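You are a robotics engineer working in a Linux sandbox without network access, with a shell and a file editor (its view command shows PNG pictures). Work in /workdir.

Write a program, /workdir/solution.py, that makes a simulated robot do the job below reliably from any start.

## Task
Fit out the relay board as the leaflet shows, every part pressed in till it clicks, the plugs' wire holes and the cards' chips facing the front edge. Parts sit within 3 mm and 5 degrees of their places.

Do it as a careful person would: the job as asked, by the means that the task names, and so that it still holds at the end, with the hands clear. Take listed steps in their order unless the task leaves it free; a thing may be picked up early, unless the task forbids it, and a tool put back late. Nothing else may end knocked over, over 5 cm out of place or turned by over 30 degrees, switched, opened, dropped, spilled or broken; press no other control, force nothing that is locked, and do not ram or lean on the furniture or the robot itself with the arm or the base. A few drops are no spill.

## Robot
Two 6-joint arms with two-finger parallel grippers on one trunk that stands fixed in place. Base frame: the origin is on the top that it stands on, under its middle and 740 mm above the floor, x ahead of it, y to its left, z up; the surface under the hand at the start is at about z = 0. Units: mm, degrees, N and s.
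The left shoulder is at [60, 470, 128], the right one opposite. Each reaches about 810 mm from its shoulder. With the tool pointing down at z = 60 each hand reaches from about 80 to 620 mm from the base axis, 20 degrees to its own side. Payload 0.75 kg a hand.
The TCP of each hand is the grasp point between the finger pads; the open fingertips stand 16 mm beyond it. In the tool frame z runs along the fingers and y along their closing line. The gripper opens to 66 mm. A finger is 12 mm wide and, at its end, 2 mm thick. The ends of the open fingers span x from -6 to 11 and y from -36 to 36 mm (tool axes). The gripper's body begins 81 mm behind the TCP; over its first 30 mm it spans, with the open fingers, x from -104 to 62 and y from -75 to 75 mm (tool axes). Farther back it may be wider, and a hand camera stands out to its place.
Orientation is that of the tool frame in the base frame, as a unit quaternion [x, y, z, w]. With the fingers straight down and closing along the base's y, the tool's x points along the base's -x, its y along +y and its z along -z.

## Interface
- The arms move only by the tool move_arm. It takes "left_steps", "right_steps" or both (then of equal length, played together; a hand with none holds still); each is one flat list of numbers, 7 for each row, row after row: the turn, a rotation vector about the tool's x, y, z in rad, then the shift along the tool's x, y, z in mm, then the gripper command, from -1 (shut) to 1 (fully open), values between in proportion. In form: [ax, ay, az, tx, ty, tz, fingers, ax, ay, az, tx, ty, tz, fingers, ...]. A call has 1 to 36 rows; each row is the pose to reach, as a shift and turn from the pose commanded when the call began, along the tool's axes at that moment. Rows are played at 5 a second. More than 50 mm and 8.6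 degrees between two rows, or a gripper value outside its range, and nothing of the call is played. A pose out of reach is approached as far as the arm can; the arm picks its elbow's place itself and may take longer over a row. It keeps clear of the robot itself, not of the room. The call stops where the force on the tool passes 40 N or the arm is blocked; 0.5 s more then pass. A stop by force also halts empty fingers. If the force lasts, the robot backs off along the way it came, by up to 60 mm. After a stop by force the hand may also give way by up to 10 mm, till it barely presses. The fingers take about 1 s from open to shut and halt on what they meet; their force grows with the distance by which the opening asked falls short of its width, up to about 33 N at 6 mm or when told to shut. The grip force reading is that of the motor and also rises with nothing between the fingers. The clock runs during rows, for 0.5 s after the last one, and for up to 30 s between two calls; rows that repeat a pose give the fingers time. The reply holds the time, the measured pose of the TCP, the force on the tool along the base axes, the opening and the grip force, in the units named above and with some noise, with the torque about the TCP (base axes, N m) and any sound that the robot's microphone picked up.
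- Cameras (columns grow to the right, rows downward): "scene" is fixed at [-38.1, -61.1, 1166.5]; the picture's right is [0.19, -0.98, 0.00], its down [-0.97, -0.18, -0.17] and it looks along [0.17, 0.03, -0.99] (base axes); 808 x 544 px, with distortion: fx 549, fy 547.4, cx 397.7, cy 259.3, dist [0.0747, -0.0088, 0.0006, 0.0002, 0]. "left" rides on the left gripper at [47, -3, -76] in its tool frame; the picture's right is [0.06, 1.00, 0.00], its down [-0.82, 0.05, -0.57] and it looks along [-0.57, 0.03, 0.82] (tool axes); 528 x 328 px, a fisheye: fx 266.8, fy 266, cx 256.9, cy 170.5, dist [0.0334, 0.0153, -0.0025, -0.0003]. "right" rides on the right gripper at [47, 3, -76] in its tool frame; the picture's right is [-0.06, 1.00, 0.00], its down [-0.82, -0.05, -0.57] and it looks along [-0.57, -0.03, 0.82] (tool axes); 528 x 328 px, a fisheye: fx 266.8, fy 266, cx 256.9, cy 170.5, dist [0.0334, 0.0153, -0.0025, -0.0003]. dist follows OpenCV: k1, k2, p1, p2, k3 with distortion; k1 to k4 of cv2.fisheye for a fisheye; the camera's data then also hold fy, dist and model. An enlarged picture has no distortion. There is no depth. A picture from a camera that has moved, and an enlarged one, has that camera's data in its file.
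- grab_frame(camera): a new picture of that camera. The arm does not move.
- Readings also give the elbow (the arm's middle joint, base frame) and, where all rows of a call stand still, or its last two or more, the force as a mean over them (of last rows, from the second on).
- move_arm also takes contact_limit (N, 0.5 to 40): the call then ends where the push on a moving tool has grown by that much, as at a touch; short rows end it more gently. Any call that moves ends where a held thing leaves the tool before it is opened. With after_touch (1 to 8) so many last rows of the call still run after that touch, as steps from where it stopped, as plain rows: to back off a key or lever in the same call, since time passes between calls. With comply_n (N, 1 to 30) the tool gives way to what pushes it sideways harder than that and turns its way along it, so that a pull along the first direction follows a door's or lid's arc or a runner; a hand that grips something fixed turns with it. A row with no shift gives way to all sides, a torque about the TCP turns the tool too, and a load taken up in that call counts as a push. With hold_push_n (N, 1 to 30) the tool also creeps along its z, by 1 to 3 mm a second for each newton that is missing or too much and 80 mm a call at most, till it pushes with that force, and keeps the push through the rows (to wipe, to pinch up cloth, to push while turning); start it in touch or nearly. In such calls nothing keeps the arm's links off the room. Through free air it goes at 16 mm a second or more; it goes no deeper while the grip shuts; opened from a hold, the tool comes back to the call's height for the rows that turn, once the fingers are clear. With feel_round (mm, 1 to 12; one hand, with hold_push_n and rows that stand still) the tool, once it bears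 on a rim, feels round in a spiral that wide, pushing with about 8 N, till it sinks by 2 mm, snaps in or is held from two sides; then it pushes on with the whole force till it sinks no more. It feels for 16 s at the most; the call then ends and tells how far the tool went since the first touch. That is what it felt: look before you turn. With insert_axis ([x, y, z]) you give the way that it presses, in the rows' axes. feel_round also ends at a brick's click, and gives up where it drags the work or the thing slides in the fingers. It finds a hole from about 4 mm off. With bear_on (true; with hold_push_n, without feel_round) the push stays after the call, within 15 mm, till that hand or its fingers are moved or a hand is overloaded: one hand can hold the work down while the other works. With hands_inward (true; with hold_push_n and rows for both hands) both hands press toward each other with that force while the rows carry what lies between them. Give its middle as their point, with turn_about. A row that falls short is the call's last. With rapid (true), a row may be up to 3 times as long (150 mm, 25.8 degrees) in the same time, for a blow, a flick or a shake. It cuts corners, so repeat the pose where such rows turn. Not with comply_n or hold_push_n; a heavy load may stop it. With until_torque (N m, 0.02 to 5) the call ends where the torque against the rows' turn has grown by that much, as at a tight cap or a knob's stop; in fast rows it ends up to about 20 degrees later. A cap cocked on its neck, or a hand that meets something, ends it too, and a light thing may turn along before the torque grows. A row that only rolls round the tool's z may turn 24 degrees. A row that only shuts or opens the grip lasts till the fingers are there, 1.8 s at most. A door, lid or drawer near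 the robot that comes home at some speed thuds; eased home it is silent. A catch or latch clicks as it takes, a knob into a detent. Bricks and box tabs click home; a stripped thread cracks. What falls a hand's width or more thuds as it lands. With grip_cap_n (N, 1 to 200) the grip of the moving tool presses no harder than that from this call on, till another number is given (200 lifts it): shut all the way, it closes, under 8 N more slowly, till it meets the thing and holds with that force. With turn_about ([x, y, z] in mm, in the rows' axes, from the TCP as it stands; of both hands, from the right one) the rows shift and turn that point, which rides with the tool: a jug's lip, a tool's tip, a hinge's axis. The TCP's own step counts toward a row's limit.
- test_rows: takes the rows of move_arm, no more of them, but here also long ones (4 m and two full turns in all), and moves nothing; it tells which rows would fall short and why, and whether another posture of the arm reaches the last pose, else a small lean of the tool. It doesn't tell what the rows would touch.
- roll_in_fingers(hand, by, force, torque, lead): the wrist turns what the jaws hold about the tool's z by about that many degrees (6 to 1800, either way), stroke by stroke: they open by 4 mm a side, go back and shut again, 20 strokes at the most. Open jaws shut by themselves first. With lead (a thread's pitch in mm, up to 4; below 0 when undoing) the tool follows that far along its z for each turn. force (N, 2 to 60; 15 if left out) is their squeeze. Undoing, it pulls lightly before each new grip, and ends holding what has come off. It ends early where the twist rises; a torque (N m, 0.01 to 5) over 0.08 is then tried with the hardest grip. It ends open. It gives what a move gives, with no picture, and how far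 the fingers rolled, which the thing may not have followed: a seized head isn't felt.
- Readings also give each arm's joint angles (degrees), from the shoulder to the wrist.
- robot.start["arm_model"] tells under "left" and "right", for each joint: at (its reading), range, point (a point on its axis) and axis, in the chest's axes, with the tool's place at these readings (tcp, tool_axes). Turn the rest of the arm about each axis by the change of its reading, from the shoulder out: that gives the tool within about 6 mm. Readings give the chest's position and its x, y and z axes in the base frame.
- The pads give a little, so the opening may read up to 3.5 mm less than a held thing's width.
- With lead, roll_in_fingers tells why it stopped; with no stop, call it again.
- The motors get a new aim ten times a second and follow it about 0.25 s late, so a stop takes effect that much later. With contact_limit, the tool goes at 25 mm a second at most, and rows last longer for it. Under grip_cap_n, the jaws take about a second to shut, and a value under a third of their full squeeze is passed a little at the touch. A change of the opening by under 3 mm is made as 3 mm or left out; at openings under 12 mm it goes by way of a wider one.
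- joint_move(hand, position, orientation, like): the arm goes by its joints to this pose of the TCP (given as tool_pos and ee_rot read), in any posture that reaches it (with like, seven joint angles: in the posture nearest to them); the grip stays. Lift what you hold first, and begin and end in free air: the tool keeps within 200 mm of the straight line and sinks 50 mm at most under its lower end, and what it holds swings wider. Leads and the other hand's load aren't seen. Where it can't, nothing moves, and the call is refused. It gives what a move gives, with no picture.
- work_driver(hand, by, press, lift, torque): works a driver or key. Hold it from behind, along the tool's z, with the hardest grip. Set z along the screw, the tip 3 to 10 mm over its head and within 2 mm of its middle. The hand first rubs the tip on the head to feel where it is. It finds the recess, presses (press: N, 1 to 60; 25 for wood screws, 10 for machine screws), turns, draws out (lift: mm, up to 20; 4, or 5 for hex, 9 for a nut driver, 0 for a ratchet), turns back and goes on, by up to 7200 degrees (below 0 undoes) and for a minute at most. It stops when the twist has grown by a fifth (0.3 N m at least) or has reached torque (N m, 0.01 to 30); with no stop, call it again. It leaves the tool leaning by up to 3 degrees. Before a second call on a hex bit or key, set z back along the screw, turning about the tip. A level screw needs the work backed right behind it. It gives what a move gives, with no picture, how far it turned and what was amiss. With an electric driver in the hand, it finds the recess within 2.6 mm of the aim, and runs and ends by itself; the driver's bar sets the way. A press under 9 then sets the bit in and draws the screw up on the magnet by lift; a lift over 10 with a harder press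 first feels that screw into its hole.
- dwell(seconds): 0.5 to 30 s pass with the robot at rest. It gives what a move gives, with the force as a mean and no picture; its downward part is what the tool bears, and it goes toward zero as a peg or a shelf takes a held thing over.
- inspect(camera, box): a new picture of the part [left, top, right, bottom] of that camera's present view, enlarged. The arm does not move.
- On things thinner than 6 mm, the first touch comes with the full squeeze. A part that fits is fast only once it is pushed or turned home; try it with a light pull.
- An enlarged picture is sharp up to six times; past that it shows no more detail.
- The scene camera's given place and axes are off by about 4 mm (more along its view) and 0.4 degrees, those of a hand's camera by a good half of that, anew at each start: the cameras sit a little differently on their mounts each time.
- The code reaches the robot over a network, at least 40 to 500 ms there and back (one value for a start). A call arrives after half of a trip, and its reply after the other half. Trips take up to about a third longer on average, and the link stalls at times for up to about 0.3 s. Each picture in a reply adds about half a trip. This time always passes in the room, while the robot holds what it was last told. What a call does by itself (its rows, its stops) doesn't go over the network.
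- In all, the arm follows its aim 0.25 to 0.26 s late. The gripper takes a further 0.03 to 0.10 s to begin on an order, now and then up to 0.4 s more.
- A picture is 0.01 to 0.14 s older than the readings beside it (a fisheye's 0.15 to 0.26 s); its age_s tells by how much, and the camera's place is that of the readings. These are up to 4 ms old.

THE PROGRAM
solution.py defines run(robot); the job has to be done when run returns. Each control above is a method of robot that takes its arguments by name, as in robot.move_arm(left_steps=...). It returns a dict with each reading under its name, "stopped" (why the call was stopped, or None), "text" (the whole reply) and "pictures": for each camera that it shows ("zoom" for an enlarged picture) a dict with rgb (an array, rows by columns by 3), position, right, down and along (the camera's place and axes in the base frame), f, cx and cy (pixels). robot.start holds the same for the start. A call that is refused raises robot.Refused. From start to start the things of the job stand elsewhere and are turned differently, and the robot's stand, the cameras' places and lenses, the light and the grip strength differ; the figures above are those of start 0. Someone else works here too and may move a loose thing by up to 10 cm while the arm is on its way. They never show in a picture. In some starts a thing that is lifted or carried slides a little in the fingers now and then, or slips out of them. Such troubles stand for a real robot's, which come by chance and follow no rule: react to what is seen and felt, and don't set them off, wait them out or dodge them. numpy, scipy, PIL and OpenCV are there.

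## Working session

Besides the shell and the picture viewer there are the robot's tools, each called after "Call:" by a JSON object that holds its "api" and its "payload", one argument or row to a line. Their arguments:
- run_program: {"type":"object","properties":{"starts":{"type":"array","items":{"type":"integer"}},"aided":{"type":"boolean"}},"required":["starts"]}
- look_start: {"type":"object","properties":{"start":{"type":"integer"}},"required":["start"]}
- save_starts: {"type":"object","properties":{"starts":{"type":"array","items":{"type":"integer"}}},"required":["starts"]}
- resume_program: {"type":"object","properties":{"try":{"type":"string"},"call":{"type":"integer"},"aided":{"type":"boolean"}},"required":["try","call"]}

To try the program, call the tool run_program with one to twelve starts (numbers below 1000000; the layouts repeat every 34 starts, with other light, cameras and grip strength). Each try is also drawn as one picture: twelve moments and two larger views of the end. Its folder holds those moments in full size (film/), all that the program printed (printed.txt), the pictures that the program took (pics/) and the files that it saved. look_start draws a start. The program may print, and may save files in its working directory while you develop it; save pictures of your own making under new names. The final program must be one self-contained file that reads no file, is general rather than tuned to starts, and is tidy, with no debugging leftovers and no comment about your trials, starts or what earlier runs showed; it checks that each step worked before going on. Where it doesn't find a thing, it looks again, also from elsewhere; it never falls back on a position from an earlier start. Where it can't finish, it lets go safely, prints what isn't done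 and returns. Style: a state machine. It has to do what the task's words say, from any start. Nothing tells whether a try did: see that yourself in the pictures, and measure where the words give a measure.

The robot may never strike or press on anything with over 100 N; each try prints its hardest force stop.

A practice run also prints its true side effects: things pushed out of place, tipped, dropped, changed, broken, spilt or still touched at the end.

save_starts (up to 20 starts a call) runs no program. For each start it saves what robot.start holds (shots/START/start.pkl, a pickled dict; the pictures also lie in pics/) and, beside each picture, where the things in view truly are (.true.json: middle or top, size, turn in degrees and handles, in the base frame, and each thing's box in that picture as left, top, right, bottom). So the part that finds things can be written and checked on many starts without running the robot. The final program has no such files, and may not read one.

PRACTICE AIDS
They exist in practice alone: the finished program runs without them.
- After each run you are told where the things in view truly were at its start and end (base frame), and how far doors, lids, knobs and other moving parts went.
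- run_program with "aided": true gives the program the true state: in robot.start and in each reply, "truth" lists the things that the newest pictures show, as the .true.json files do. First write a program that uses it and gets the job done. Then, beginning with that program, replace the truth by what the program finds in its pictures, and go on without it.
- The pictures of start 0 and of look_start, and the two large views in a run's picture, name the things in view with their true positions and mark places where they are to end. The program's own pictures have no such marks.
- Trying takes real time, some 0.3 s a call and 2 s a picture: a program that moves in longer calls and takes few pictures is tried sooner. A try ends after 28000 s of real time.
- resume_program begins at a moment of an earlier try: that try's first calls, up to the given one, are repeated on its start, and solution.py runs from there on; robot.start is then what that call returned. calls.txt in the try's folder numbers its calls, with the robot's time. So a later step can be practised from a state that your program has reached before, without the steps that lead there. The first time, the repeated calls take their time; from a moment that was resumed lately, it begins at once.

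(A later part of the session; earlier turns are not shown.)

```bash
cd /workdir; cat src/d_arm.py
```

```text
# ---------------------------------------------------------------- the arms

UPPER_ARM, FOREARM, HAND_LENGTH = (59.55, 0.0, 300.0), 300.0, 199.8
JOINT_RANGE = np.array([(-150, 150), (-100, 66), (14, 172), (-125, 125), (14, 121), (-170, 170)], float)
STIFFNESS = np.array([1.15, 5.0, 5.0, 1.2, 2.0, 0.3])  # N m for each degree that a joint is held off its command
FULL_OPENING = 66.0
FINGERTIP = np.array([3.0, 0.0, 16.1])
HAND_BODY = (box((-104, -35), 50, (-135, -81)), box((25, 60), 20, (-95, -68)),
             box(50, 150, (-110, -76)), box(84, 90, (-235, -105)))
ROBOT_BODY = [pillar(-10, 0, 28, 900), pillar(0, 0, 50, 55), pillar(0, 0, 34, 105)] + [
    corners for y in (470, -470) for corners in (pillar(60, y, 109, 13, 8), pillar(60, y, 74, 105), pillar(60, y, 55, 200),
                                                 box((-145, -20), (y - 53, y + 53), (0, 115)))]
BASE_PLATES = [pillar(60, y, 114, 13, 8) for y in (470, -470)]
BASE_GUARDS = [pillar(60, y, 104, 66) for y in (470, -470)]
ERROR_SPREAD = (1, 1, 1, 3, 3, 3) + (2, 2, 3, 0.3, 0.3, 0.3) + (1, 1, 3, 0.2, 0.2, 0.2)
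TIP_SHAPE = np.array([(-1.6, -0.1, 16.1), (8.4, -0.1, 16.1), (-1.6, 2.2, 16.1), (8.4, 2.2, 16.1),
                      (-7.8, 0.6, -13.9), (14.6, 0.6, -13.9), (-7.8, 14.2, -13.9), (14.6, 14.2, -13.9)])


def fingers(opening, margin=0.0, heights=(0, 30, 60, 85), across=(-1, 1), through=(0, 1)):
    """Points round each of the two fingers in the tool frame, margin wider than they are."""
    one = FINGERTIP + np.array([(a * (5.6 + 0.33 * h + margin), opening / 2 + b * (2.0 + 0.42 * h + margin), -h)
                                for h in heights for a in across for b in through])
    return [one, one * [1, -1, 1]]


@functools.lru_cache(None)
def finger_points(opening, margin):
    heights = (0, 5, 10, 16, 23, 31, 40, 50, 61, 72, 84)
    return np.vstack(fingers(opening, margin, heights, (-1, -0.35, 0.35, 1), (0, 0.5, 1)))


class Stopped(Exception):
    """A move ended early or could not be made."""


class FellShort(Stopped):
    """The robot went only part of the way, to keep clear of itself."""


class Arm:
    """One arm, steered by its joint readings.

    errors holds the joints' zero errors, the camera mount's and the shoulder's. Each joint rests short of
    its command by a sag and, against the way it last moved, by friction; both are learnt as it goes."""

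    def __init__(self, robot, name):
        self.robot, self.name = robot, name
        self.side = 1 if name == "left" else -1
        self.shoulder = shift(60, 470 * self.side, 128)
        self.errors, self.unstand = np.zeros(len(ERROR_SPREAD)), np.eye(4)
        self.take(robot.start)
        self.mount = inverse(self.read_pose) @ given_pose(robot.start["pictures"][name])
        self.lens = View(robot.start["pictures"][name], np.eye(4))
        self.command, self.aim, self.drag = self.read_pose, self.joints, np.zeros(6)
        self.lags = np.array([(0, 0.2), (-0.4, 0.7), (0, 0.33), (0, 0.28), (0, 0.25), (0, 0.2)])
        self.doubts = np.tile(np.diag([0.1, 0.01]), (6, 1, 1))
        self.opening, self.sounds, self.barred, self.anchored = FULL_OPENING, [], [], False

    def take(self, reply):
        self.reply = reply
        rotation = Rotation.from_quat(reply[self.name + "_ee_rot"]).as_matrix()
        self.read_pose = pose_of(reply[self.name + "_tool_pos"], rotation)
        self.joints = self.joints_for(self.read_pose)
        self.width = float(reply[self.name + "_width"])
        self.push = float(reply[self.name + "_contact_force"][2])

    def forward(self, q):
        return (self.shoulder @ turn_z(q[0]) @ turn_y(q[1]) @ shift(*UPPER_ARM) @ turn_y(q[2] - 90)
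                @ shift(FOREARM) @ turn_x(q[3]) @ turn_y(q[4]) @ turn_x(q[5]) @ shift(HAND_LENGTH) @ turn_y(90))

    def joints_for(self, pose):
        x, y, z = pose[:3, 3] - HAND_LENGTH * pose[:3, 2] - self.shoulder[:3, 3]
        upper, crank = math.hypot(*UPPER_ARM), math.atan2(UPPER_ARM[0], UPPER_ARM[2])
        cosine = (x * x + y * y + z * z - upper ** 2 - FOREARM ** 2) / (2 * upper * FOREARM)
        bend = math.acos(max(-1.0, min(1.0, cosine)))
        lean = math.atan2(math.hypot(x, y), z) - math.atan2(FOREARM * math.sin(bend), upper + FOREARM * math.cos(bend))
        waist, shoulder, elbow = np.degrees([math.atan2(y, x), lean - crank, bend + crank])
        w = turn_y(90 - shoulder - elbow) @ turn_z(-waist) @ pose @ turn_y(-90)
        wrist = math.atan2(w[1, 0], -w[2, 0]), math.acos(max(-1.0, min(1.0, w[0, 0]))), math.atan2(w[0, 1], w[0, 2])
        return np.r_[waist, shoulder, elbow, np.degrees(wrist)]

    def stand(self, errors):
        """What the shoulder's error does to a pose."""
        return self.shoulder @ nudge(errors[12:]) @ inverse(self.shoulder)

    def true_pose(self, q, errors=None):
        errors = self.errors if errors is None else errors
        return self.stand(errors) @ self.forward(q + errors[:6])

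    def camera_pose(self, q, errors=None):
        errors = self.errors if errors is None else errors
        return self.true_pose(q, errors) @ self.mount @ nudge(errors[6:12])

    @property
    def pose(self):
        return self.true_pose(self.joints)

    def solve(self, pose, spare=2.0):
        """The joint readings at which the tool truly has this pose, or None with less than spare to their ends."""
        q = self.joints_for(self.unstand @ pose) - self.errors[:6]
        return q if ((q > JOINT_RANGE[:, 0] + spare) & (q < JOINT_RANGE[:, 1] - spare)).all() else None

    def intrusion(self, q, opening):
        """How deep the fingers would stand in the space round the arm's base that the robot keeps them out of."""
        points = carry(self.forward(q), finger_points(round(opening), 0.5))
        x, y, z = (points[points[:, 2] < 72] - self.shoulder[:3, 3] * [1, 1, 0]).T
        return (105 + 0.12 * z - np.hypot(x, y)).max(initial=0)

    def lag_factors(self):
        """What each joint's sag and friction count for at present; the shoulder's grow with its load."""
        factors = np.c_[np.ones(6), self.drag]
        factors[1] *= gap(self.forward(self.aim), self.shoulder) / 500
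        return factors

    def learn(self):
        """Corrects the lags by where the arm has come to rest in free air."""
        for joint, factors in enumerate(self.lag_factors()):
            doubt = self.doubts[joint] + np.diag([0.003, 0.0005])
            gain = doubt @ factors / (factors @ doubt @ factors + 0.001 + 0.1 * (1 - abs(self.drag[joint])))
            self.lags[joint] += gain * np.clip(self.aim[joint] - self.joints[joint], -1, 1)
            self.doubts[joint] = doubt - np.outer(gain, factors @ doubt)
        self.lags = self.lags.clip((-2, 0.05), (2, 1.2))

    def command_for(self, q):
        return self.forward(q + (self.lags * self.lag_factors()).sum(1))

    def rows(self, steps):
        """Steps as the robot takes them; a turn that grows past half a circle goes on growing."""
        steps = np.array(steps, float)
        for before, step in zip(steps, steps[1:]):
            if np.linalg.norm(step[3:] - before[3:]) > 180:
                step[3:] *= 1 - 360 / np.linalg.norm(step[3:])
        grip = 2 * self.opening / FULL_OPENING - 1
        return {self.name + "_steps": [float(v) for step in steps for v in (*np.radians(step[3:]), *step[:3], grip)]}

    def send(self, steps, **options):
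        """One call of rows; gives why it stopped, after which the arm holds where it is."""
        self.take(self.robot.move_arm(**self.rows(steps), **options))
        self.sounds += re.findall("snap|pop", " ".join(re.findall("heard:.*", self.reply["text"])))
        if self.reply["stopped"]:
            self.lose_track()
        return self.reply["stopped"]

    @property
    def latched(self):
        return self.sounds[-1:] == ["snap"]

    def passes(self, path, onward):
        """Whether the robot lets the arm take this path and the short one after it."""
        picks = np.unique(np.linspace(0, len(path) - 1, 36 - len(onward)).round().astype(int))
        steps = [step_of(inverse(self.command) @ self.forward(q)) for q in [path[i] for i in picks] + onward]
        try:
            reply = self.robot.test_rows(**self.rows(steps))
        except self.robot.Refused:
            return False
        note('test', len(path), reply['text'][-160:]) if 'short' in reply['text'] else 0  # note
        return "fall short" not in reply["text"]

    def play(self, path, opening=None):
        """Runs through joint readings, one row each."""
        self.opening = self.opening if opening is None else min(opening, FULL_OPENING)
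        commands = []
        for q in path:
            self.drag = np.clip(self.drag + (q - self.aim) / 0.15, -1, 1)
            self.doubts[:, 0, 0] += 0.001 * np.abs(q - self.aim).max()
            self.aim = q
            last = commands[-1] if commands else self.command
            step = step_of(inverse(last) @ self.command_for(q))
            count = int(max(np.linalg.norm(step[:3]) / 49, np.linalg.norm(step[3:]) / 8.5)) + 1
            commands += [last @ nudge(step * (k + 1) / count) for k in range(count)]
        while commands:
            steps = (step_of(inverse(self.command) @ command) for command in commands[:36])
            steps = list(itertools.takewhile(lambda step: np.linalg.norm(step[3:]) < 170, steps))
            if self.send(steps):
                raise Stopped(self.reply["stopped"])
            if "out of reach" in self.reply["text"]:
                self.lose_track()
                raise FellShort("the arm fell short")
            self.command, commands = commands[len(steps) - 1], commands[len(steps):]

    def open_to(self, opening):
        if abs(min(opening, FULL_OPENING) - self.opening) > 1:
            self.play([self.aim] * 2, opening)

    def lose_track(self):
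        """Takes the command to be that which would hold the arm where it is."""
        self.aim, self.drag, self.anchored = self.joints, np.zeros(6), False
        self.command = self.command_for(self.joints)

    def relax(self):
        """Ends any push or pull, leaving the hand where it is."""
        self.aim, self.drag = self.joints, np.zeros(6)
        self.play([self.joints] * 2)

    def lean(self, pose, point, force):
        """Holds the tool at a pose while a point of it pushes straight down with this force."""
        q = self.solve(pose, -5)
        if q is None:
            raise Stopped("out of reach")
        heights = np.array([carry(self.forward(q + turn), point)[2] for turn in (np.zeros(6), *np.eye(6) * 0.01)])
        levers = (heights[0] - heights[1:]) / math.radians(0.01) / 1000
        self.play([q + force * levers / STIFFNESS] * 4)

    def glide(self, path, opening=None):
        """Runs a path through free air, eases out at its end and lets the arm come to rest."""
        before, end = ([self.aim] + path)[-2:]
        self.play(path[:-1] + [end + share * (before - end) for share in (0.45, 0.17, 0.04, 0, 0, 0)], opening)
        if self.anchored:
            self.learn()

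    def straight(self, poses, pace=40.0):
        """The path straight through these poses, at up to pace mm a row."""
        path = [self.aim]
        for pose in poses:
            end = self.solve(pose, 0)
            leg = None if end is None else self.line(path[-1], end, pace)
            if leg is None:
                raise Stopped("out of reach")
            path += leg
        return path[1:]

    def feel_in(self, width):
        """Feels round for the hole under what the hand holds; tells whether it came to bear on something."""
        down = -self.pose[2, :3]
        if self.send(np.zeros((10, 6)), hold_push_n=11, feel_round=width, insert_axis=down.tolist()):
            return True
        return self.touch_down(12, 3)

    def touch_down(self, depth, force):
        """Goes down by up to this depth till it meets something; tells whether it did."""
        steps = np.outer(np.linspace(0, depth, 7 + depth // 15)[1:], np.r_[-self.pose[2, :3], 0, 0, 0])
        stopped = self.send(steps, contact_limit=force)
        self.lose_track()
        return bool(stopped)

    def anchor(self):
        """Gives the arm its command outright, so that later steps start from a known one."""
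        command = self.command_for(self.aim)
        try:
            self.take(self.robot.joint_move(hand=self.name, position=command[:3, 3].tolist(),
                                            orientation=Rotation.from_matrix(command[:3, :3]).as_quat().tolist(),
                                            like=list(self.reply[self.name + "_joint angles"])))
            self.command, self.anchored = command, True
        except self.robot.Refused:
            pass

    def line(self, start, end, pace=40.0):
        """Joint readings along the straight way between two of them, or None if it leaves the arm's reach."""
        a, b = self.true_pose(start), self.true_pose(end)
        swing = np.linalg.norm(step_of(inverse(a) @ b)[3:])
        swing = max(swing, abs(end[5] - start[5] - end[0] + start[0]))
        count = int(max(np.linalg.norm(b[:3, 3] - a[:3, 3]) / pace, swing / 7.0)) + 1
        path = []
        for share in np.arange(1, count) / count:
            pose = self.true_pose(start + share * (end - start))
            pose[:3, 3] = a[:3, 3] + share * (b[:3, 3] - a[:3, 3])
            path.append(self.solve(pose, 1))
        if any(q is None for q in path):
            return None
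        path.append(end)
        return path if np.abs(np.diff([start] + path, axis=0)).max() < 30 else None

    def swing(self, start, end, pace=40.0):
        """Joint readings on the way between two of them with all joints turning evenly."""
        poses = [self.forward(q) for q in np.linspace(start, end, 5)]
        steps = np.array([step_of(inverse(a) @ b) for a, b in zip(poses, poses[1:])])
        rows = np.maximum(np.linalg.norm(steps[:, :3], axis=1) / pace, np.linalg.norm(steps[:, 3:], axis=1) / 7.0)
        return list(np.linspace(start, end, int(max(4 * rows.max(), np.abs(end - start).max() / 10)) + 2)[1:])

    def raised(self, q, height, reach=(0, 1000)):
        """The posture with the tool at least this high, drawn in or out as far as that needs."""
        pose = self.true_pose(q)
        outward = (pose - self.shoulder)[:2, 3]
        radius = np.linalg.norm(outward)
        wanted = float(np.clip(radius, *reach))
        if pose[2, 3] >= height and wanted == radius:
            return q
        for change in (0, -10, 10, -25, 25, -50, 50, -90):
            moved = outward * ((wanted + change) / radius - 1)
            found = self.solve(shift(*moved, max(height - pose[2, 3], 0)) @ pose)
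            if found is not None:
                return found
        return None

    def look_at(self, corners, border=6):
        """An enlarged picture of these points."""
        self.lens.pose = self.camera_pose(self.joints)
        pixels = self.lens.project(corners)
        return self.look((pixels.min(0) + pixels.max(0)) / 2, max(np.ptp(pixels, axis=0).max() / 2 + border, 44))

    def look(self, middle=None, half=None):
        """A picture of the hand camera at rest: all of it, or the square of this half size about a pixel."""
        for _ in range(3):
            if middle is None:
                picture = self.robot.grab_frame(camera=self.name)["pictures"][self.name]
            else:
                half = int(min(half, 163))
                u, v = np.clip(middle, half, (527 - half, 327 - half)).astype(int)
                square = [int(u - half), int(v - half), int(u + half), int(v + half)]
                picture = self.robot.inspect(camera=self.name, box=square)["pictures"]["zoom"]
            lens = given_pose(picture)
            before, self.joints = self.forward(self.joints), self.joints_for(lens @ inverse(self.mount))
            if np.linalg.norm((self.forward(self.joints) - before)[:3, 3]) < 0.6:
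                break
        tool = self.pose
        blinds = [carry(tool @ shift(z=1), finger) for finger in fingers(self.width - 1, 1.0)]
        view = View(picture, self.camera_pose(self.joints), blinds)
        view.joints, view.tool = self.joints, tool
        return view


def facing(point, yaw, tilt, back=0.0):
    """The tool pose that points at a place from back mm away; a tilt below zero lowers the camera's side."""
    return shift(*point) @ turn_z(yaw) @ turn_y(tilt) @ DOWN @ shift(z=-back)


def measure_fingertips(view, opening):
    """The edges of both fingertips, in the tool frame, or None where they do not fit."""
    one = TIP_SHAPE + [0, opening / 2, 0]
    tips = [Solid(one, BLACK), Solid(one * [1, -1, 1], BLACK)]
    view.blind[:] = 0

    def find(pose, reach):
        points, normals, colours = view.outline(tips, pose, 6)
        low = points[:, 2] > -8
        return view.seek(points[low], normals[low], pose, reach, colours[low])

    pose, fit = fit_edges(view, find, lambda x: view.tool @ shift(*x), (3, 3, 4), (24, 14, 8, 4, 3))
    note('tips', fit, step_of(inverse(view.tool) @ pose))
    return find(pose, 3) if fit > 0.6 else None


def calibrate(arms, board, sights):
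    """Fits the arms' errors and the board's pose to the pictures of the board and of the fingertips."""
    count = len(ERROR_SPREAD)

    def unpack(x):
        return (shift(x[0], x[1], BOARD_TOP) @ turn_z(x[2]),
                {arm: x[3 + i * count:3 + (i + 1) * count] for i, arm in enumerate(arms)})

    def misses(x):
        pose, errors = unpack(x)
        for arm, view, _, _ in sights:
            view.pose = arm.camera_pose(view.joints, errors[arm])
        return np.concatenate([edges.misses(view, arm.true_pose(view.joints, errors[arm]) if on_hand else pose)
                               for arm, view, edges, on_hand in sights])

    x = np.r_[board[:2, 3], heading(board[:, 0]), np.concatenate([arm.errors for arm in arms])]
    for noise in (10.0, 1.5):
        x = robust_fit(misses, (1e4, 1e4, 1e3) + ERROR_SPREAD * len(arms), noise, x, 2)
    board, errors = unpack(x)
    for arm in arms:
        arm.errors, arm.unstand = errors[arm], inverse(arm.stand(errors[arm]))
    return board, float(np.median(np.abs(misses(x))))
```

```bash
cd /workdir; cat src/e_parts.py
```

```text
# ---------------------------------------------------------------- the parts
# A part's frame lies in the middle of its foot, z toward its top, x toward its back, y along its width.

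PLAIN, DARK = 0, 1
HUES = {PINK: (-60, 14), RED: (14, 42), ORANGE: (42, 72), YELLOW: (72, 105), GREEN: (140, 215), BLUE: (215, 290)}
SHADE = {colour: index + 2 for index, colour in enumerate(HUES)}
SHADE.update({MINT: SHADE[GREEN], BLACK: DARK, SILVER: PLAIN})
UP, FRONT = np.array([0.0, 0, 1]), np.array([-1.0, 0, 0])


def shades(rgb, detail=1):
    """Sorts pixels into plain, dark and the six hues, with the table as the measure of light and cast.

    Paler spots up to detail pixels wide count as plain."""
    plain = (np.linalg.norm((tint(rgb) - tint(TABLE))[..., :3], axis=-1) < 0.2) & (rgb.min(-1) > 60)
    table = np.median(rgb[plain], axis=0) if plain.mean() > 0.05 else np.array(TABLE)
    red, green, blue = np.moveaxis(np.log(rgb * ((143, 141, 134) / table).astype(np.float32) + 12), -1, 0)
    a, b = (red - green) / math.sqrt(2), (red + green - 2 * blue) / math.sqrt(6)
    hue = (np.degrees(np.arctan2(b, a)) + 60) % 360 - 60
    result = ((red + green + blue) / 3 < math.log(56)).astype(np.uint8)
    chroma = np.hypot(a, b)
    vivid = chroma > np.maximum(0.65 * cv2.morphologyEx(chroma, cv2.MORPH_CLOSE, np.ones((detail, detail))), 0.19)
    for colour, (low, high) in HUES.items():
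        result[vivid & (hue >= low) & (hue < high)] = SHADE[colour]
    return result


@dataclass
class Decal:
    """A patch on a face in which the given share of pixels has not the body's colour."""
    corners: np.ndarray
    normal: np.ndarray
    share: float


def rim(corners, normal):
    """The four creases round a flat rectangle: two ends and the normal of its face each."""
    ring = np.unique(corners, axis=0)[[0, 1, 3, 2]]
    return [(a, b, normal) for a, b in zip(ring, np.roll(ring, -1, 0))]


def block(depth, width, height):
    """A box with a chamfer round its foot."""
    return np.vstack([box(depth - 2, width - 2, (0, 0))[::2], box(depth, width, (1, height))])


@dataclass(eq=False)
class Kind:
    """A sort of part; bite is how far the fingers reach down it, lean how far it tips over to lie.

    grips tells for each axis how unwelcome a grip along it is."""
    name: str
    solids: list
    bite: float
    decals: list = field(default_factory=list)
    creases: list = field(default_factory=list)
    keyed: bool = False
    lean: float = 90.0
    grips: tuple = (0.5, 0, 0.5)

    def __post_init__(self):
        self.corners = np.vstack([solid.corners for solid in self.solids])
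        self.size = np.ptp(self.corners, axis=0)
        self.middle = UP * self.size[2] / 2
        self.shade = SHADE[self.solids[0].colour]
        self.body = np.vstack([solid.corners for solid in self.solids if solid.corners[:, 2].max() > self.middle[2]])
        turns = [np.eye(4), turn_y(self.lean), turn_y(-self.lean)]
        if self.lean == 90:
            turns = turns[:2] + [turn_x(90), turn_x(180), turns[2], turn_x(-90)]
        self.rests = [self.grounded(turn @ shift(*-self.middle)) for turn in turns]
        self.distinct_rests = self.rests if self.keyed else self.rests[:4]

    def grounded(self, pose):
        return shift(z=-carry(pose, self.corners)[:, 2].min()) @ pose

    def edges(self, view, pose, reach):
        if self.shade == PLAIN:
            return view.seek(*view.along(self.creases, pose)[:2], pose, reach)
        return view.find_edges(self.solids, pose, reach)


def relay(name, colour):
    return Kind(name, [Solid(block(21.5, 28.1, 34.1), colour)], 17, [Decal(box(13, 21, (34, 34)), UP, 0.35)])


def fuse(name, colour):
    solids = [Solid(block(13.1, 16.1, 25.4), colour), Solid(box(10.8, 13.8, (25.4, 26.6)), colour)]
    return Kind(name, solids, 13, [Decal(box(6, 10.5, (26.6, 26.6)), UP, 0.85)])


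def plug(name, ways):
    width, places = 7.62 * ways, (np.arange(ways) - (ways - 1) / 2) * 7.62
    disc = np.array([(2.5 * math.cos(a), 2.5 * math.sin(a), 25) for a in np.radians(np.arange(0, 360, 30))])
    screws = [Decal(disc + [1.9, y, 0], UP, 0.9) for y in places]
    holes = [Decal(box((-9, -9), 5.2, (11.2, 19)) + [0, y, 0], FRONT, 0.9) for y in places]
    solids = [Solid(box(17.7, width - 0.3, (9.5, 25)), MINT), Solid(block(12.1, width + 0.1, 9.5), MINT)]
    return Kind(name, solids, 12, screws + holes, keyed=True)


def card(name, colour, plug_width):
    solids = [Solid(box(1.55, 47.8, (11.1, 46)), colour), Solid(block(12, plug_width, 11.1), BLACK)]
    chips = [Decal(box((-1, -1), ys, zs), FRONT, share) for ys, zs, share in (
        ((-4, 21), (14, 42), 0.25), ((-20, -7), (26.3, 40.3), 0.92), ((-19, -7.7), (14.5, 20), 0.9))]
    return Kind(name, solids, 20, chips, keyed=True, lean=96.3, grips=(None, 0, 15))


def heat_sink():
    """Its slot runs right through and widens to a funnel at the foot."""
    fins = [box(24, 1.3, (0, 34)) + [0, y, 0] for y in np.linspace(-14.35, 14.35, 7)]
    solids = [Solid(corners, BLACK) for corners in [box(11.6, 22.6, (0, 34)), box(2, 28, (0, 34))] + fins]
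    creases = [crease for fin in fins for side in (-1, 1)
               for crease in rim(fin[fin[:, 0] == 12 * side], -side * FRONT)[::2]]
    mouths = rim(box(5.5, 16.8, (34, 34)), UP) + rim(box(8, 19.2, (0, 0)), -UP)
    return Kind("heat sink", solids, 18, creases=creases + mouths * 2)


def converter():
    body = box(25.4, 50.8, (0, 19))
    creases = rim(box(17, 36, (19, 19)), UP) + rim(body[body[:, 2] > 0], UP)
    for axis, side in itertools.product((0, 1), (-1, 1)):
        creases += rim(body[body[:, axis] * side > 0], np.eye(3)[axis] * side)
    return Kind("converter", [Solid(body, SILVER)], 8.5, creases=creases)


KINDS = {kind.name: kind for kind in (
    heat_sink(), converter(), relay("orange relay", ORANGE), relay("blue relay", BLUE),
    card("control card", GREEN, 42), card("network card", BLUE, 32),
    fuse("pink fuse", PINK), fuse("green fuse", GREEN), fuse("red fuse", RED), fuse("yellow fuse", YELLOW),
    plug("two-way plug", 2), plug("three-way plug", 3), plug("four-way plug", 4), plug("five-way plug", 5))}
LETTERING = (11.8, 28.3)


@dataclass(eq=False)
class Part:
    """A part and its pose; score, cover and fit tell how well a picture bears that out."""
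    kind: Kind
    pose: np.ndarray
    score: float = 0.0
    cover: float = 0.0
    fit: float = 0.0
    rating: float = 0.0
    fresh: bool = False
    doubted: bool = False
    roomy: bool = False
    socketed: bool = False

    @property
    def corners(self):
        return carry(self.pose, self.kind.corners)

    @property
    def middle(self):
        return carry(self.pose, self.kind.middle)

    @property
    def upright(self):
        return self.pose[2, 2] > 0.95

    def turned(self, angle):
        return Part(self.kind, shift(*self.middle) @ turn_z(angle) @ shift(*-self.middle) @ self.pose)

    def like(self, other):
        """Whether both are the same part, lying the same way."""
        agree = np.diag(self.pose[:3, :3].T @ other.pose[:3, :3])
        return self.kind is other.kind and agree[2] > 0.9 and (agree[1] if self.kind.keyed else abs(agree[1])) > 0.9


def lettering(rgb, scale):
    """Where a picture with this many pixels to a millimetre shows fine dark print."""
    level = np.log(cv2.GaussianBlur(rgb.max(-1), (0, 0), 0.15 * scale).astype(np.float32) + 12)
    size = int(3 * scale) | 1
    return cv2.morphologyEx(level, cv2.MORPH_BLACKHAT, np.ones((size, size), np.uint8)) > 0.5


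def patches(mask, join):
    """The pixels of each patch of a mask; those less than join pixels apart count as one."""
    count, index = cv2.connectedComponents(cv2.dilate(mask.astype(np.uint8), np.ones((join, join), np.uint8)))
    pixels, owners = np.argwhere(mask), index[mask > 0]
    return [pixels[owners == i] for i in range(1, count)]


class Reader:
    """Tells which part a close picture shows near a place, and how it lies."""
    COARSE = 3
    RAYS = np.array([(math.cos(a), math.sin(a)) for a in np.radians(np.arange(0, 360, 10))])
    SPINS = np.array([turn_z(yaw) for yaw in range(0, 360, 4)])

    def __init__(self, view, place):
        self.view, self.place = view, place
        self.scale = view.scale(place)
        self.clear = view.blind[1::self.COARSE, 1::self.COARSE] == 0
        coarse = cv2.resize(view.rgb, self.clear.shape[::-1], interpolation=cv2.INTER_AREA)
        self.shades = shades(coarse, int(7 * self.scale / self.COARSE) | 1)
        plate = np.zeros_like(view.blind)
        for corners in BASE_PLATES:
            if np.linalg.norm(corners - place, axis=1).min() < 100:
                view.paint(plate, corners, 1)
        self.clear &= (self.shades != DARK) | (plate[1::self.COARSE, 1::self.COARSE] == 0)

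    def blobs(self):
        """The shade and the pixels of each patch of colour, nearest to the place first."""
        aim, scale = self.view.project(self.place), self.scale / self.COARSE
        found = []
        for shade in np.unique(self.shades[self.shades > PLAIN]):
            mask = ((self.shades == shade) & self.clear).astype(np.uint8)
            mask = cv2.morphologyEx(mask, cv2.MORPH_OPEN, np.ones((2, 2), np.uint8), anchor=(0, 0))
            found += [(shade, (pixels[:, ::-1] + 1.5) * self.COARSE - 0.5) for pixels in patches(mask, 5)
                      if len(pixels) > 25 * scale ** 2]
        return sorted(found, key=lambda blob: np.linalg.norm(blob[1] - aim, axis=1).min())

    def guesses(self, kind, shade, pixels):
        """Ways for a part to lie so that its solids of this shade fill the hull of these pixels."""
        corners = np.vstack([solid.corners for solid in kind.solids if SHADE[solid.colour] == shade])
        reach = (pixels @ self.RAYS.T).max(0)
        for rest in kind.distinct_rests:
            points = np.einsum("nij,kj->nki", self.SPINS[:, :3, :3], carry(rest, corners))
            level = points[0, :, 2].mean()
            wanted = self.view.on_level(reach @ self.RAYS / 18, level)
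            places = np.tile(wanted * [1, 1, 0], (len(points), 1))
            for _ in range(3):
                model = (self.view.project(points + places[:, None]) @ self.RAYS.T).max(1)
                places += wanted - self.view.on_level(model @ self.RAYS / 18, level)
            miss = np.abs(model - reach).mean(1) / self.scale
            for i in np.flatnonzero((miss <= np.roll(miss, 1)) & (miss < np.roll(miss, -1))):
                yield miss[i], Part(kind, shift(*places[i]) @ self.SPINS[i] @ rest)

    def converters(self):
        """A converter under each patch of print that has the size of its lettering."""
        kind = KINDS["converter"]
        for pixels in patches(lettering(self.view.rgb, self.scale) & (self.view.blind == 0), int(4 * self.scale)):
            points = self.view.on_level(pixels[:, ::-1], kind.size[2])[:, :2].astype(np.float32)
            (x, y), size, yaw = cv2.minAreaRect(points)
            if np.abs(np.sort(size) - LETTERING).max() < 2.0:
                yield Part(kind, shift(x, y) @ turn_z(yaw + 90 * (size[0] > size[1])))

    def settle(self, part, reaches=(2.0, 0.8, 0.4)):
        """Shifts and turns the part on the table till its edges fit; reaches are in mm."""
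        middle, start = part.middle, part.pose
        part.pose, part.fit = fit_edges(
            self.view, lambda pose, reach: part.kind.edges(self.view, pose, reach),
            lambda x: shift(*(middle + [x[0], x[1], 0])) @ turn_z(x[2]) @ shift(*-middle) @ start,
            (6, 6, 12), [max(int(r * self.scale), 3) for r in reaches])

    def contrasts(self, creases, pose, span=0.5):
        """The step of brightness across each of the creases in sight."""
        points, normals, indices = self.view.along(creases, pose)
        if not len(points):
            return np.zeros(0)
        offsets = np.array([-span, span]) * self.scale
        level = np.log(self.view.across(self.view.project(carry(pose, points)), normals, offsets).mean(2) + 8)
        return np.array([abs(np.median(np.diff(level[indices == i]))) for i in np.unique(indices)])

    def weigh(self, part):
        """Scores the part by the area of the picture that speaks for it, less what speaks against it."""
        view, kind = self.view, part.kind
        creases = np.minimum(self.contrasts(kind.creases, part.pose) / 0.25, 1)
        if kind.shade == PLAIN:
            part.cover, part.score = 1.0, 1000 + 50 * creases.sum()
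            return
        owners = view.owners(kind.solids, part.pose)
        foreign = np.full(owners.shape, 0.04, np.float32)
        eye = carry(inverse(part.pose), view.pose[:3, 3])
        for decal in kind.decals:
            if (eye - decal.corners[0]) @ decal.normal > 0.12 * np.linalg.norm(eye - decal.corners[0]):
                view.paint(foreign, carry(part.pose, decal.corners), decal.share)
        owners, foreign = (a[1::self.COARSE, 1::self.COARSE] for a in (owners, foreign))
        inside = (owners >= 0) & self.clear
        seen, foreign = self.shades[inside], foreign[inside]
        matches = seen == np.array([SHADE[solid.colour] for solid in kind.solids])[owners[inside]]
        odds = np.where(matches, (1 - foreign) / 0.04, foreign / np.where(seen == DARK, 0.08, 0.9))
        part.score = np.log(odds).sum() * (self.COARSE / self.scale) ** 2 / 3.2
        part.score += 15 * (creases - 0.4).sum() + 60 * part.fit
        part.cover = matches[foreign < 0.1].sum() / max((foreign < 0.1).sum(), 1)

    def read(self, kinds, seeds=()):
        """All likely readings of the picture, the best first."""
        guesses = list(self.converters()) if KINDS["converter"] in kinds else []
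        for shade, pixels in self.blobs()[:2]:
            found = [guess for kind in kinds if shade in [SHADE[solid.colour] for solid in kind.solids]
                     for guess in self.guesses(kind, shade, pixels)]
            guesses += [part for miss, part in sorted(found, key=lambda guess: guess[0])[:16] if miss < 4]
        guesses = [part for part in guesses if np.linalg.norm((part.middle - self.place)[:2]) < 25]
        for part in guesses:
            self.weigh(part)
        guesses = sorted(guesses, key=lambda part: -part.score)[:8] + [Part(part.kind, part.pose) for part in seeds]
        for part in guesses:
            self.settle(part)
            self.weigh(part)
        return sorted((part for part in guesses if part.fit > 0.2), key=lambda part: -part.score)


def rate(readings):
    """How far the best of these readings can be trusted: 1 or more is sure."""
    if not readings:
        return 0.0
    best = readings[0]
    margin = best.score - next((other.score for other in readings if not other.like(best)), 0)
    quality = min(best.fit / 0.6, (best.cover - 0.5) / 0.25, 1)
    return max(quality, 0) * min(0.5 + margin / 56, 1)


def squeezed(kind, hold):
    """A hold once the pads have squared and centred the part."""
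    axis = np.abs(hold[:3, 1]).argmax()
    wanted = np.eye(3)[axis] * np.sign(hold[axis, 1])
    result = nudge(np.r_[0, 0, 0, np.degrees(np.cross(hold[:3, 1], wanted))])
    result = shift(*kind.middle) @ result @ shift(*-kind.middle) @ hold
    result[axis, 3] = kind.middle[axis]
    return result


def faces_away(view, kind, hold):
    """Whether a picture of a keyed part in the fingers shows its front where the hold has its back."""
    part, twin = (Part(kind, view.tool @ inverse(hold) @ turn_z(angle)) for angle in (0, 180))
    reader = Reader(view, part.middle)
    reader.weigh(part)
    reader.weigh(twin)
    note('twin', int(part.score - twin.score), round(part.cover, 2), round(twin.cover, 2))
    return twin.cover > 0.8 and twin.score > part.score + 30


def measure_hold(view, kind, hold):
    """The hold that a picture of the part in the fingers shows, and the share of its edges that fit.

    The hold may be as it was thought to be, a little off, or the part may have slid along the fingers."""
    pads = shift(*FINGERTIP * [1, 1, 0.6])
    scale = view.scale(view.tool[:3, 3])

    def attempt(slide, reaches):
        return fit_edges(view, lambda pose, reach: kind.edges(view, pose, reach),
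                         lambda x: view.tool @ pads @ shift(z=slide) @ nudge(x) @ inverse(hold @ pads),
                         (1.5, 0.4, 0.7, 0.5, 3, 0.7), [max(int(reach * scale), 3) for reach in reaches])

    pose, fit = attempt(0, (0.5, 0.3))
    bar = fit + 0.12
    for slide in (0, 3, 6, 9, -3, -7):
        if bar < 1:
            other, other_fit = attempt(slide, (2.0, 1.0, 0.5, 0.3))
            if other_fit > bar:
                pose, fit, bar = other, other_fit, other_fit + 0.08
    return inverse(pose) @ view.tool, fit
```

```bash
cd /workdir; cat src/f_room.py src/g_plan.py
```

```text
# ---------------------------------------------------------------- what stands in the way

LEAFLET_WIDTH, LEAFLET_LENGTH = 424.0, 325.0
TALLEST_PART = 46.0


def leaflet_points(pose, us, ws):
    """Points of the leaning sheet, u to the left along its foot and w up its slope."""
    u, w = np.meshgrid(us, ws)
    return carry(pose, np.dstack([w * 0.5, u, w * 0.866]))


def find_leaflet(view):
    """The pose of the leaflet's foot, found by its two rows of green pictures, and how well they match."""
    us, ws = np.arange(-440.0, 441, 5), np.arange(0.0, 235, 5)
    u, w = np.meshgrid(us[abs(us) <= 230], ws)
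    model = np.zeros(u.shape, np.float32)
    for row, inks in ((68, (0.5, 0.5, 0.8, 1.0)), (196, (1.0, 0.6, 0.6, 0.7))):
        for column, ink in zip((154, 52, -50, -152), inks):
            model[(abs(u - column) < 36) & (abs(w - row) < 20)] = ink
    model = cv2.GaussianBlur(model, (0, 0), 1.0)
    best = (None, -1.0)
    for x, yaw in itertools.product(range(370, 620, 7), range(-15, 16, 3)):
        points = leaflet_points(shift(x) @ turn_z(yaw), us, ws)
        features = tint(view.resample(points))
        green = features[..., 1] - features[..., 0]
        green = (green - np.median(green)).clip(0, 0.15) * view.shows(points)
        scores = cv2.matchTemplate(green, model, cv2.TM_CCOEFF_NORMED)[0]
        if scores.max() > best[1]:
            best = (shift(x) @ turn_z(yaw) @ shift(y=us[scores.argmax()] + 230), scores.max())
    return best


def surface_points(corners, spacing):
    """Points all over the box round these corners."""
    low, high = corners.min(0), corners.max(0)
    axes = [np.linspace(a, b, int((b - a) / spacing) + 2) for a, b in zip(low, high)]
    points = np.array(list(itertools.product(*axes)))
    return points[((points == low) | (points == high)).any(1)]


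BODY_POINTS = np.vstack([surface_points(corners, 14) for corners in HAND_BODY[:3]] + [surface_points(HAND_BODY[3], 28)])


class Room:
    """A map of the height of everything on the table."""
    CELL, XS, YS = 2.0, (-200, 800), (-850, 850)

    def __init__(self, heights=None):
        self.heights = np.zeros((500, 850), np.float32) if heights is None else heights.copy()
        self.widened = {}

    def cells(self, points):
        return (points[..., :2] - (self.XS[0], self.YS[0])) / self.CELL

    def add(self, corners):
        """Stands a prism on the table, as wide and as high as these corners."""
        ring = cv2.convexHull(np.rint(self.cells(corners)[:, ::-1] * 8).astype(np.int32))
        mask = cv2.fillConvexPoly(np.zeros(self.heights.shape, np.uint8), ring, 1, shift=3) > 0
        self.heights[mask] = np.maximum(self.heights[mask], corners[:, 2].max())
        self.widened = {}

    def at(self, chart, points):
        rows, columns = np.moveaxis(np.rint(self.cells(points)).astype(int), -1, 0)
        return chart[rows.clip(0, 499), columns.clip(0, 849)]

    def over(self, points, radius=0):
        """How far the lowest of the points lies above all that stands within a radius of it."""
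        if radius not in self.widened:
            size = 2 * int(radius / self.CELL) + 1
            self.widened[radius] = cv2.dilate(self.heights, cv2.getStructuringElement(cv2.MORPH_ELLIPSE, (size, size)))
        return (points[..., 2] - self.at(self.widened[radius], points)).min()

    def free(self, tool, points, side=14, below=10):
        """Whether the hand's body and these points of the hand have that much air at this pose."""
        return all(self.over(carry(tool, some), side) >= below for some in (points, BODY_POINTS))

    def grip_gap(self, tool, span):
        """How far each finger may stand off a part this wide as the hand goes in or out, or None."""
        poses = (tool, tool @ shift(z=-20), tool @ shift(z=-45), shift(z=20) @ tool)
        for gap, margin in ((6.0, 2.5), (4.0, 1.5), (2.5, 0.5)):
            points = finger_points(round(min(span + 2 * gap, FULL_OPENING)), margin)
            if all(self.over(carry(pose, points)) > -2 for pose in poses):
                return gap if all(self.over(carry(pose, BODY_POINTS), 8) >= 5 for pose in poses) else None
        return None

    def routes(self, arm, start, goal, points):
        """Clear ways between two postures: first the straight and low ones, then ways round."""
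        ends = [arm.true_pose(q) for q in (start, goal)]

        def clear(pose):
            return (self.free(pose, points) or any(near(pose, end) for end in ends)
                    or min(gap(pose, end) for end in ends) < 60 and self.free(pose, points, 6, 5))

        def leg(join, a, b):
            fine = [] if a is b else join(a, b, 20)
            if not fine:
                return fine
            coarse_first = fine[len(fine) // 2::4] + fine
            return join(a, b) if all(clear(arm.true_pose(q)) for q in coarse_first) else None

        levels = []
        for height in (0, 110, 140, 190, 250, 310):
            a, b = arm.raised(start, height), arm.raised(goal, height)
            if a is None or b is None or levels and a is levels[-1][1] and b is levels[-1][2]:
                continue
            up, down = leg(arm.line, start, a), leg(arm.line, b, goal)
            if up is not None and down is not None:
                levels.append((up, a, b, down))
                for join in (arm.line, arm.swing):
                    across = leg(join, a, b)
                    if across is not None:
                        yield up + across + down or [goal]
        rng = np.random.default_rng(0)
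        for attempt in range(150 * bool(levels)):
            up, a, b, down = levels[attempt % len(levels)]
            via = a + (b - a) * rng.uniform(0.2, 0.8) + rng.normal(0, (12, 15, 15, 15, 15, 25)) * (0.5 + attempt / 100)
            via = via.clip(JOINT_RANGE[:, 0] + 5, JOINT_RANGE[:, 1] - 5)
            if arm.true_pose(via)[2, 2] < -0.5 and self.free(arm.true_pose(via), points):
                out = leg(arm.swing, a, via)
                back = out and leg(arm.swing, via, b)
                if back:
                    yield up + out + back + down


def near(pose, end):
    """Whether a pose is that of a route's end, or no more than a rise from it."""
    return gap(pose, end) < 12 and pose[2, 3] > end[2, 3] - 1 and np.abs(pose - end)[:3, :3].max() < 0.06


def labels(rgb):
    """Where a map of the table shows a small patch that is lighter than its ground and has print on it."""
    level = np.log(cv2.GaussianBlur(rgb[..., 2], (0, 0), 0.6).astype(np.float32) + 12)
    paper = cv2.morphologyEx(level, cv2.MORPH_CLOSE, np.ones((5, 5), np.uint8))
    light = cv2.morphologyEx(paper, cv2.MORPH_TOPHAT, cv2.getStructuringElement(cv2.MORPH_ELLIPSE, (25, 25)))
    return cv2.blur(paper - level, (7, 7)) * (np.minimum(light, 0.2) + 0.03) > 0.005


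class Survey:
    """The spots where a wide picture of the table shows that parts may lie."""
    CELL = 1.5

    def __init__(self, view, hidden):
        for corners in hidden:
            view.paint(view.blind, corners, 1)
        self.eye = view.pose[:3, 3]
        (x, y), radius = self.eye[:2].clip((0, -660), (640, 660)), 1.4 * self.eye[2]
        grid = level_grid((max(x - radius, -40), min(x + radius, 680)), (max(y - radius, -700), min(y + radius, 700)),
                          11.0, self.CELL)
        shown = view.shows(grid) & (np.hypot(grid[..., 0] - x, grid[..., 1] - y) < radius)
        rgb = view.resample(grid) * shown[..., None]
        shade_of = shades(rgb)
        self.spots = []
        for shade in set(SHADE.values()):
            if shade == PLAIN:
                mask = labels(rgb) & (cv2.dilate(shade_of, np.ones((9, 9))) == PLAIN)
            else:
                mask = (shade_of == shade) & shown
            for cells in patches(mask, 3):
                area, length = len(cells) * self.CELL ** 2, np.ptp(cells, axis=0).max() * self.CELL
                if {DARK: 300, PLAIN: 120}.get(shade, 70) < area < 4000 and length < 95:
                    self.spots.append((shade, grid[tuple(cells.T)].mean(0, float), self.eye))
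# ---------------------------------------------------------------- planning

STAND_OFF, LIFT = 76.0, 62.0
STEEPEST = math.cos(math.radians(58))
SMALL_TILTS, LARGE_TILTS = (0, -8, 8, -16, 16, -24, 24), (-55, -51, -42, -33, 31, 36, 39)


@dataclass
class Move:
    """Which arm takes a part, by which hold (the tool's pose in the part's frame), and where it puts it.

    With a twist the hand meets the part askew by that angle, and the pads turn it as they shut."""
    arm: Arm
    hold: np.ndarray
    span: float
    cost: float
    target: np.ndarray = None
    inserts: bool = False
    twist: float = 0.0
    misses: int = 0

    def take(self, part):
        """The tool's pose as it grips the part."""
        return part.turned(self.twist).pose @ self.hold

    @property
    def breadth(self):
        """How much room the part needs between the open fingers."""
        twist = math.radians(self.twist)
        return self.span / math.cos(twist) + 20 * abs(math.tan(twist))


def holds(part, tilts, slides=(0,)):
    """The holds on a resting part: closing along each of its level axes, tilted about that axis.

    A slide of 1 or -1 takes the part by one end."""
    kind, body = part.kind, carry(part.pose, part.kind.body)
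    lying_card = kind.lean != 90 and not part.upright
    centre = carry(part.pose, UP * 18) if lying_card else (body.min(0) + body.max(0)) / 2
    if not lying_card:
        centre[:2] = carry(part.pose, (kind.body.min(0) + kind.body.max(0)) / 2)[:2]
    top = centre[2] + 1 if lying_card else body[:, 2].max()
    for axis, span in enumerate(np.ptp(kind.body, axis=0)):
        if abs(part.pose[2, axis]) > 0.15 or kind.grips[axis] is None:
            continue
        if axis == 2:
            centre[:2], span = part.middle[:2], kind.size[2]
        across = np.cross(part.pose[:3, axis], UP)
        for turn, tilt, slide in itertools.product((-90, 90), tilts, (0,) if lying_card else slides):
            x, y, _ = centre + across * slide * (np.ptp(body @ across) / 2 - 5)
            slant = math.radians(tilt)
            tip = max(top - kind.bite, 0.3 if lying_card else 2.0) + 5.6 * abs(math.sin(slant))
            middle = (top + tip) / 2
            tool = facing((x, y, middle), heading(part.pose[:, axis]) + turn, tilt, (tip - middle) / math.cos(slant))
            cost = abs(tilt) / 12 + 2 * abs(slide) + kind.grips[axis]
            yield inverse(part.pose) @ tool @ shift(*-FINGERTIP), span, cost


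def suits(hold, rest):
    """Whether a part in this hold can be put on a bare table in this rest."""
    tool = rest @ hold
    return tool[2, 2] < -STEEPEST and abs(tool[2, 1]) < 0.12 and carry(tool, BODY_POINTS)[:, 2].min() > 8


class Planner:
    """Finds the next move that brings a part nearer to its socket."""

    def __init__(self, arms, room, part, seat, rng):
        self.arms, self.room, self.part, self.rng = arms, room, part, rng
        kind = part.kind
        self.fits = []
        for hold, span, cost in holds(Part(kind, kind.rests[0]), SMALL_TILTS):
            cost += 8 * (kind.shade == DARK and abs(hold[0, 1]) > 0.5)
            for arm, target in itertools.product(arms, [seat] + [seat @ turn_z(180)] * (not kind.keyed)):
                effort = self.effort(arm, target @ hold, span)
                if effort is not None:
                    self.fits.append(Move(arm, hold, span, cost + 2 * effort, target, True))
        self.fits.sort(key=lambda move: move.cost)

    def effort(self, arm, tool, span):
        """How awkward it is to grip or let go at this pose, or None where it cannot be done."""
        q = arm.solve(tool, 5)
        if q is None or any(np.abs(q - barred).max() < 4 for barred in arm.barred):
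            return None
        finger_gap = self.room.grip_gap(tool, span)
        if finger_gap is None:
            return None
        for away, opening in ((shift(z=LIFT) @ tool, round(span)), (tool @ shift(z=-STAND_OFF), FULL_OPENING)):
            if (arm.solve(away, 4) is None or self.room.over(carry(away, finger_points(opening, 2.5))) < 3
                    or self.room.over(carry(away, BODY_POINTS), 8) < 5):
                return None
        cramped = np.maximum(20 - np.minimum(q - JOINT_RANGE[:, 0], JOINT_RANGE[:, 1] - q), 0).sum() / 15
        close = np.clip(18 - self.room.over(carry(tool, BODY_POINTS), 16), 0, 20) / 4
        stretched = max(50 - q[2], 0) / 10
        return cramped + close + stretched + (6 - finger_gap) * 1.5 + 1.5 * arm.intrusion(q, span + 2 * finger_gap)

    def insertion(self, part):
        """The best move from this pose straight into the socket, or None."""
        best = None
        for move in self.fits if part.upright else ():
            if best is not None and move.cost >= best.cost:
                break
            effort = self.effort(move.arm, part.pose @ move.hold, move.span)
            if effort is not None and (best is None or move.cost + effort < best.cost):
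                best = replace(move, cost=move.cost + effort)
        return best

    def pickups(self, part, tilts, slides=(0,), twists=(0,)):
        for twist, arm in itertools.product(twists, self.arms):
            for hold, span, cost in holds(part, tilts, slides):
                move = Move(arm, hold, span, cost + abs(twist) / 3, twist=twist)
                effort = self.effort(arm, move.take(part), move.breadth) if move.breadth < FULL_OPENING - 6 else None
                if effort is not None:
                    yield replace(move, cost=move.cost + effort)

    def righting(self, part):
        """A hold by which a lying part could be stood up from this pose, or None."""
        steep = [move for move in self.pickups(part, LARGE_TILTS) if suits(move.hold, part.kind.rests[0])]
        return min(steep, key=lambda move: move.cost, default=None)

    def spots(self, arm, onward):
        """Free places that the arm can reach, and one of the onward arms too; the handiest first."""
        grid = level_grid((60, 440), (-480, 481), 0, 20).reshape(-1, 3).astype(float)
        space = self.room.CELL * cv2.distanceTransform((self.room.heights == 0).astype(np.uint8), cv2.DIST_L2, 3)
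        space = self.room.at(space, grid)
        reaches = [np.min([np.linalg.norm((grid - a.shoulder[:3, 3])[:, :2], axis=1) for a in arms], 0)
                   for arms in ([arm], onward)]
        cost = (np.maximum(75 - space, 0) / 20 + np.linalg.norm(grid - self.part.middle, axis=1) / 250
                + sum(np.maximum(abs(reach - 350) - 110, 0) / 50 for reach in reaches) + self.rng.random(len(grid)))
        usable = (space > np.linalg.norm(self.part.kind.size[:2]) / 2 + 8) & (np.max(reaches, 0) < 690)
        return grid[usable][np.argsort(cost[usable])][:70]

    def staging(self, pickups, rests, onward, then):
        """The best of the pickups that sets the part down in one of these rests where then finds a next move."""
        found = []
        for arm in self.arms:
            ways = [(move, rest) for move in pickups for rest in rests if move.arm is arm and suits(move.hold, rest)]
            ways = sorted(ways, key=lambda way: way[0].cost)[:10]
            for rank, spot in enumerate(self.spots(arm, onward) if ways else ()):
                if len(found) >= 12:
                    break
                for yaw, (move, rest) in itertools.product(np.arange(0, 360, 30) + 30 * self.rng.random(), ways):
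                    target = shift(*spot) @ turn_z(yaw) @ rest
                    effort = self.effort(arm, target @ move.hold, move.span)
                    following = None if effort is None else then(Part(self.part.kind, target))
                    if following is not None:
                        found.append(replace(move, cost=move.cost + effort + following.cost + rank / 20, target=target))
        return min(found, key=lambda move: move.cost, default=None)

    def plain_pickup(self, part):
        return min(self.pickups(part, (0,)), key=lambda move: move.cost, default=None)

    def all_pickups(self):
        """The ways of picking the part up: by its middle; if those are awkward, by an end; at last askew."""
        found = []
        for bound, slides, twists in ((0, (0,), (0,)), (7, (-1, 1), (0,)), (14, (0,), (-12, 12, -24, 24, -35, 35))):
            if all(move.cost > bound for move in found):
                found += self.pickups(self.part, SMALL_TILTS + LARGE_TILTS, slides, twists)
        return found

    def carry_on(self, pickups=None):
        """The best move that puts the part down again, by one of these ways of picking it up or by any."""
        pickups = pickups or self.all_pickups()
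        rests = self.part.kind.rests
        inserters = [arm for arm in self.arms if any(move.arm is arm for move in self.fits)] or self.arms
        return (self.staging(pickups, rests[:1], inserters, self.insertion)
                or (None if self.part.upright else self.staging(pickups, rests[:1], self.arms, self.plain_pickup)
                    or self.staging(pickups, rests[1:], self.arms, self.righting))
                or self.staging(pickups, rests, self.arms, self.plain_pickup))

    def next_move(self):
        return self.insertion(self.part) or self.carry_on()
```

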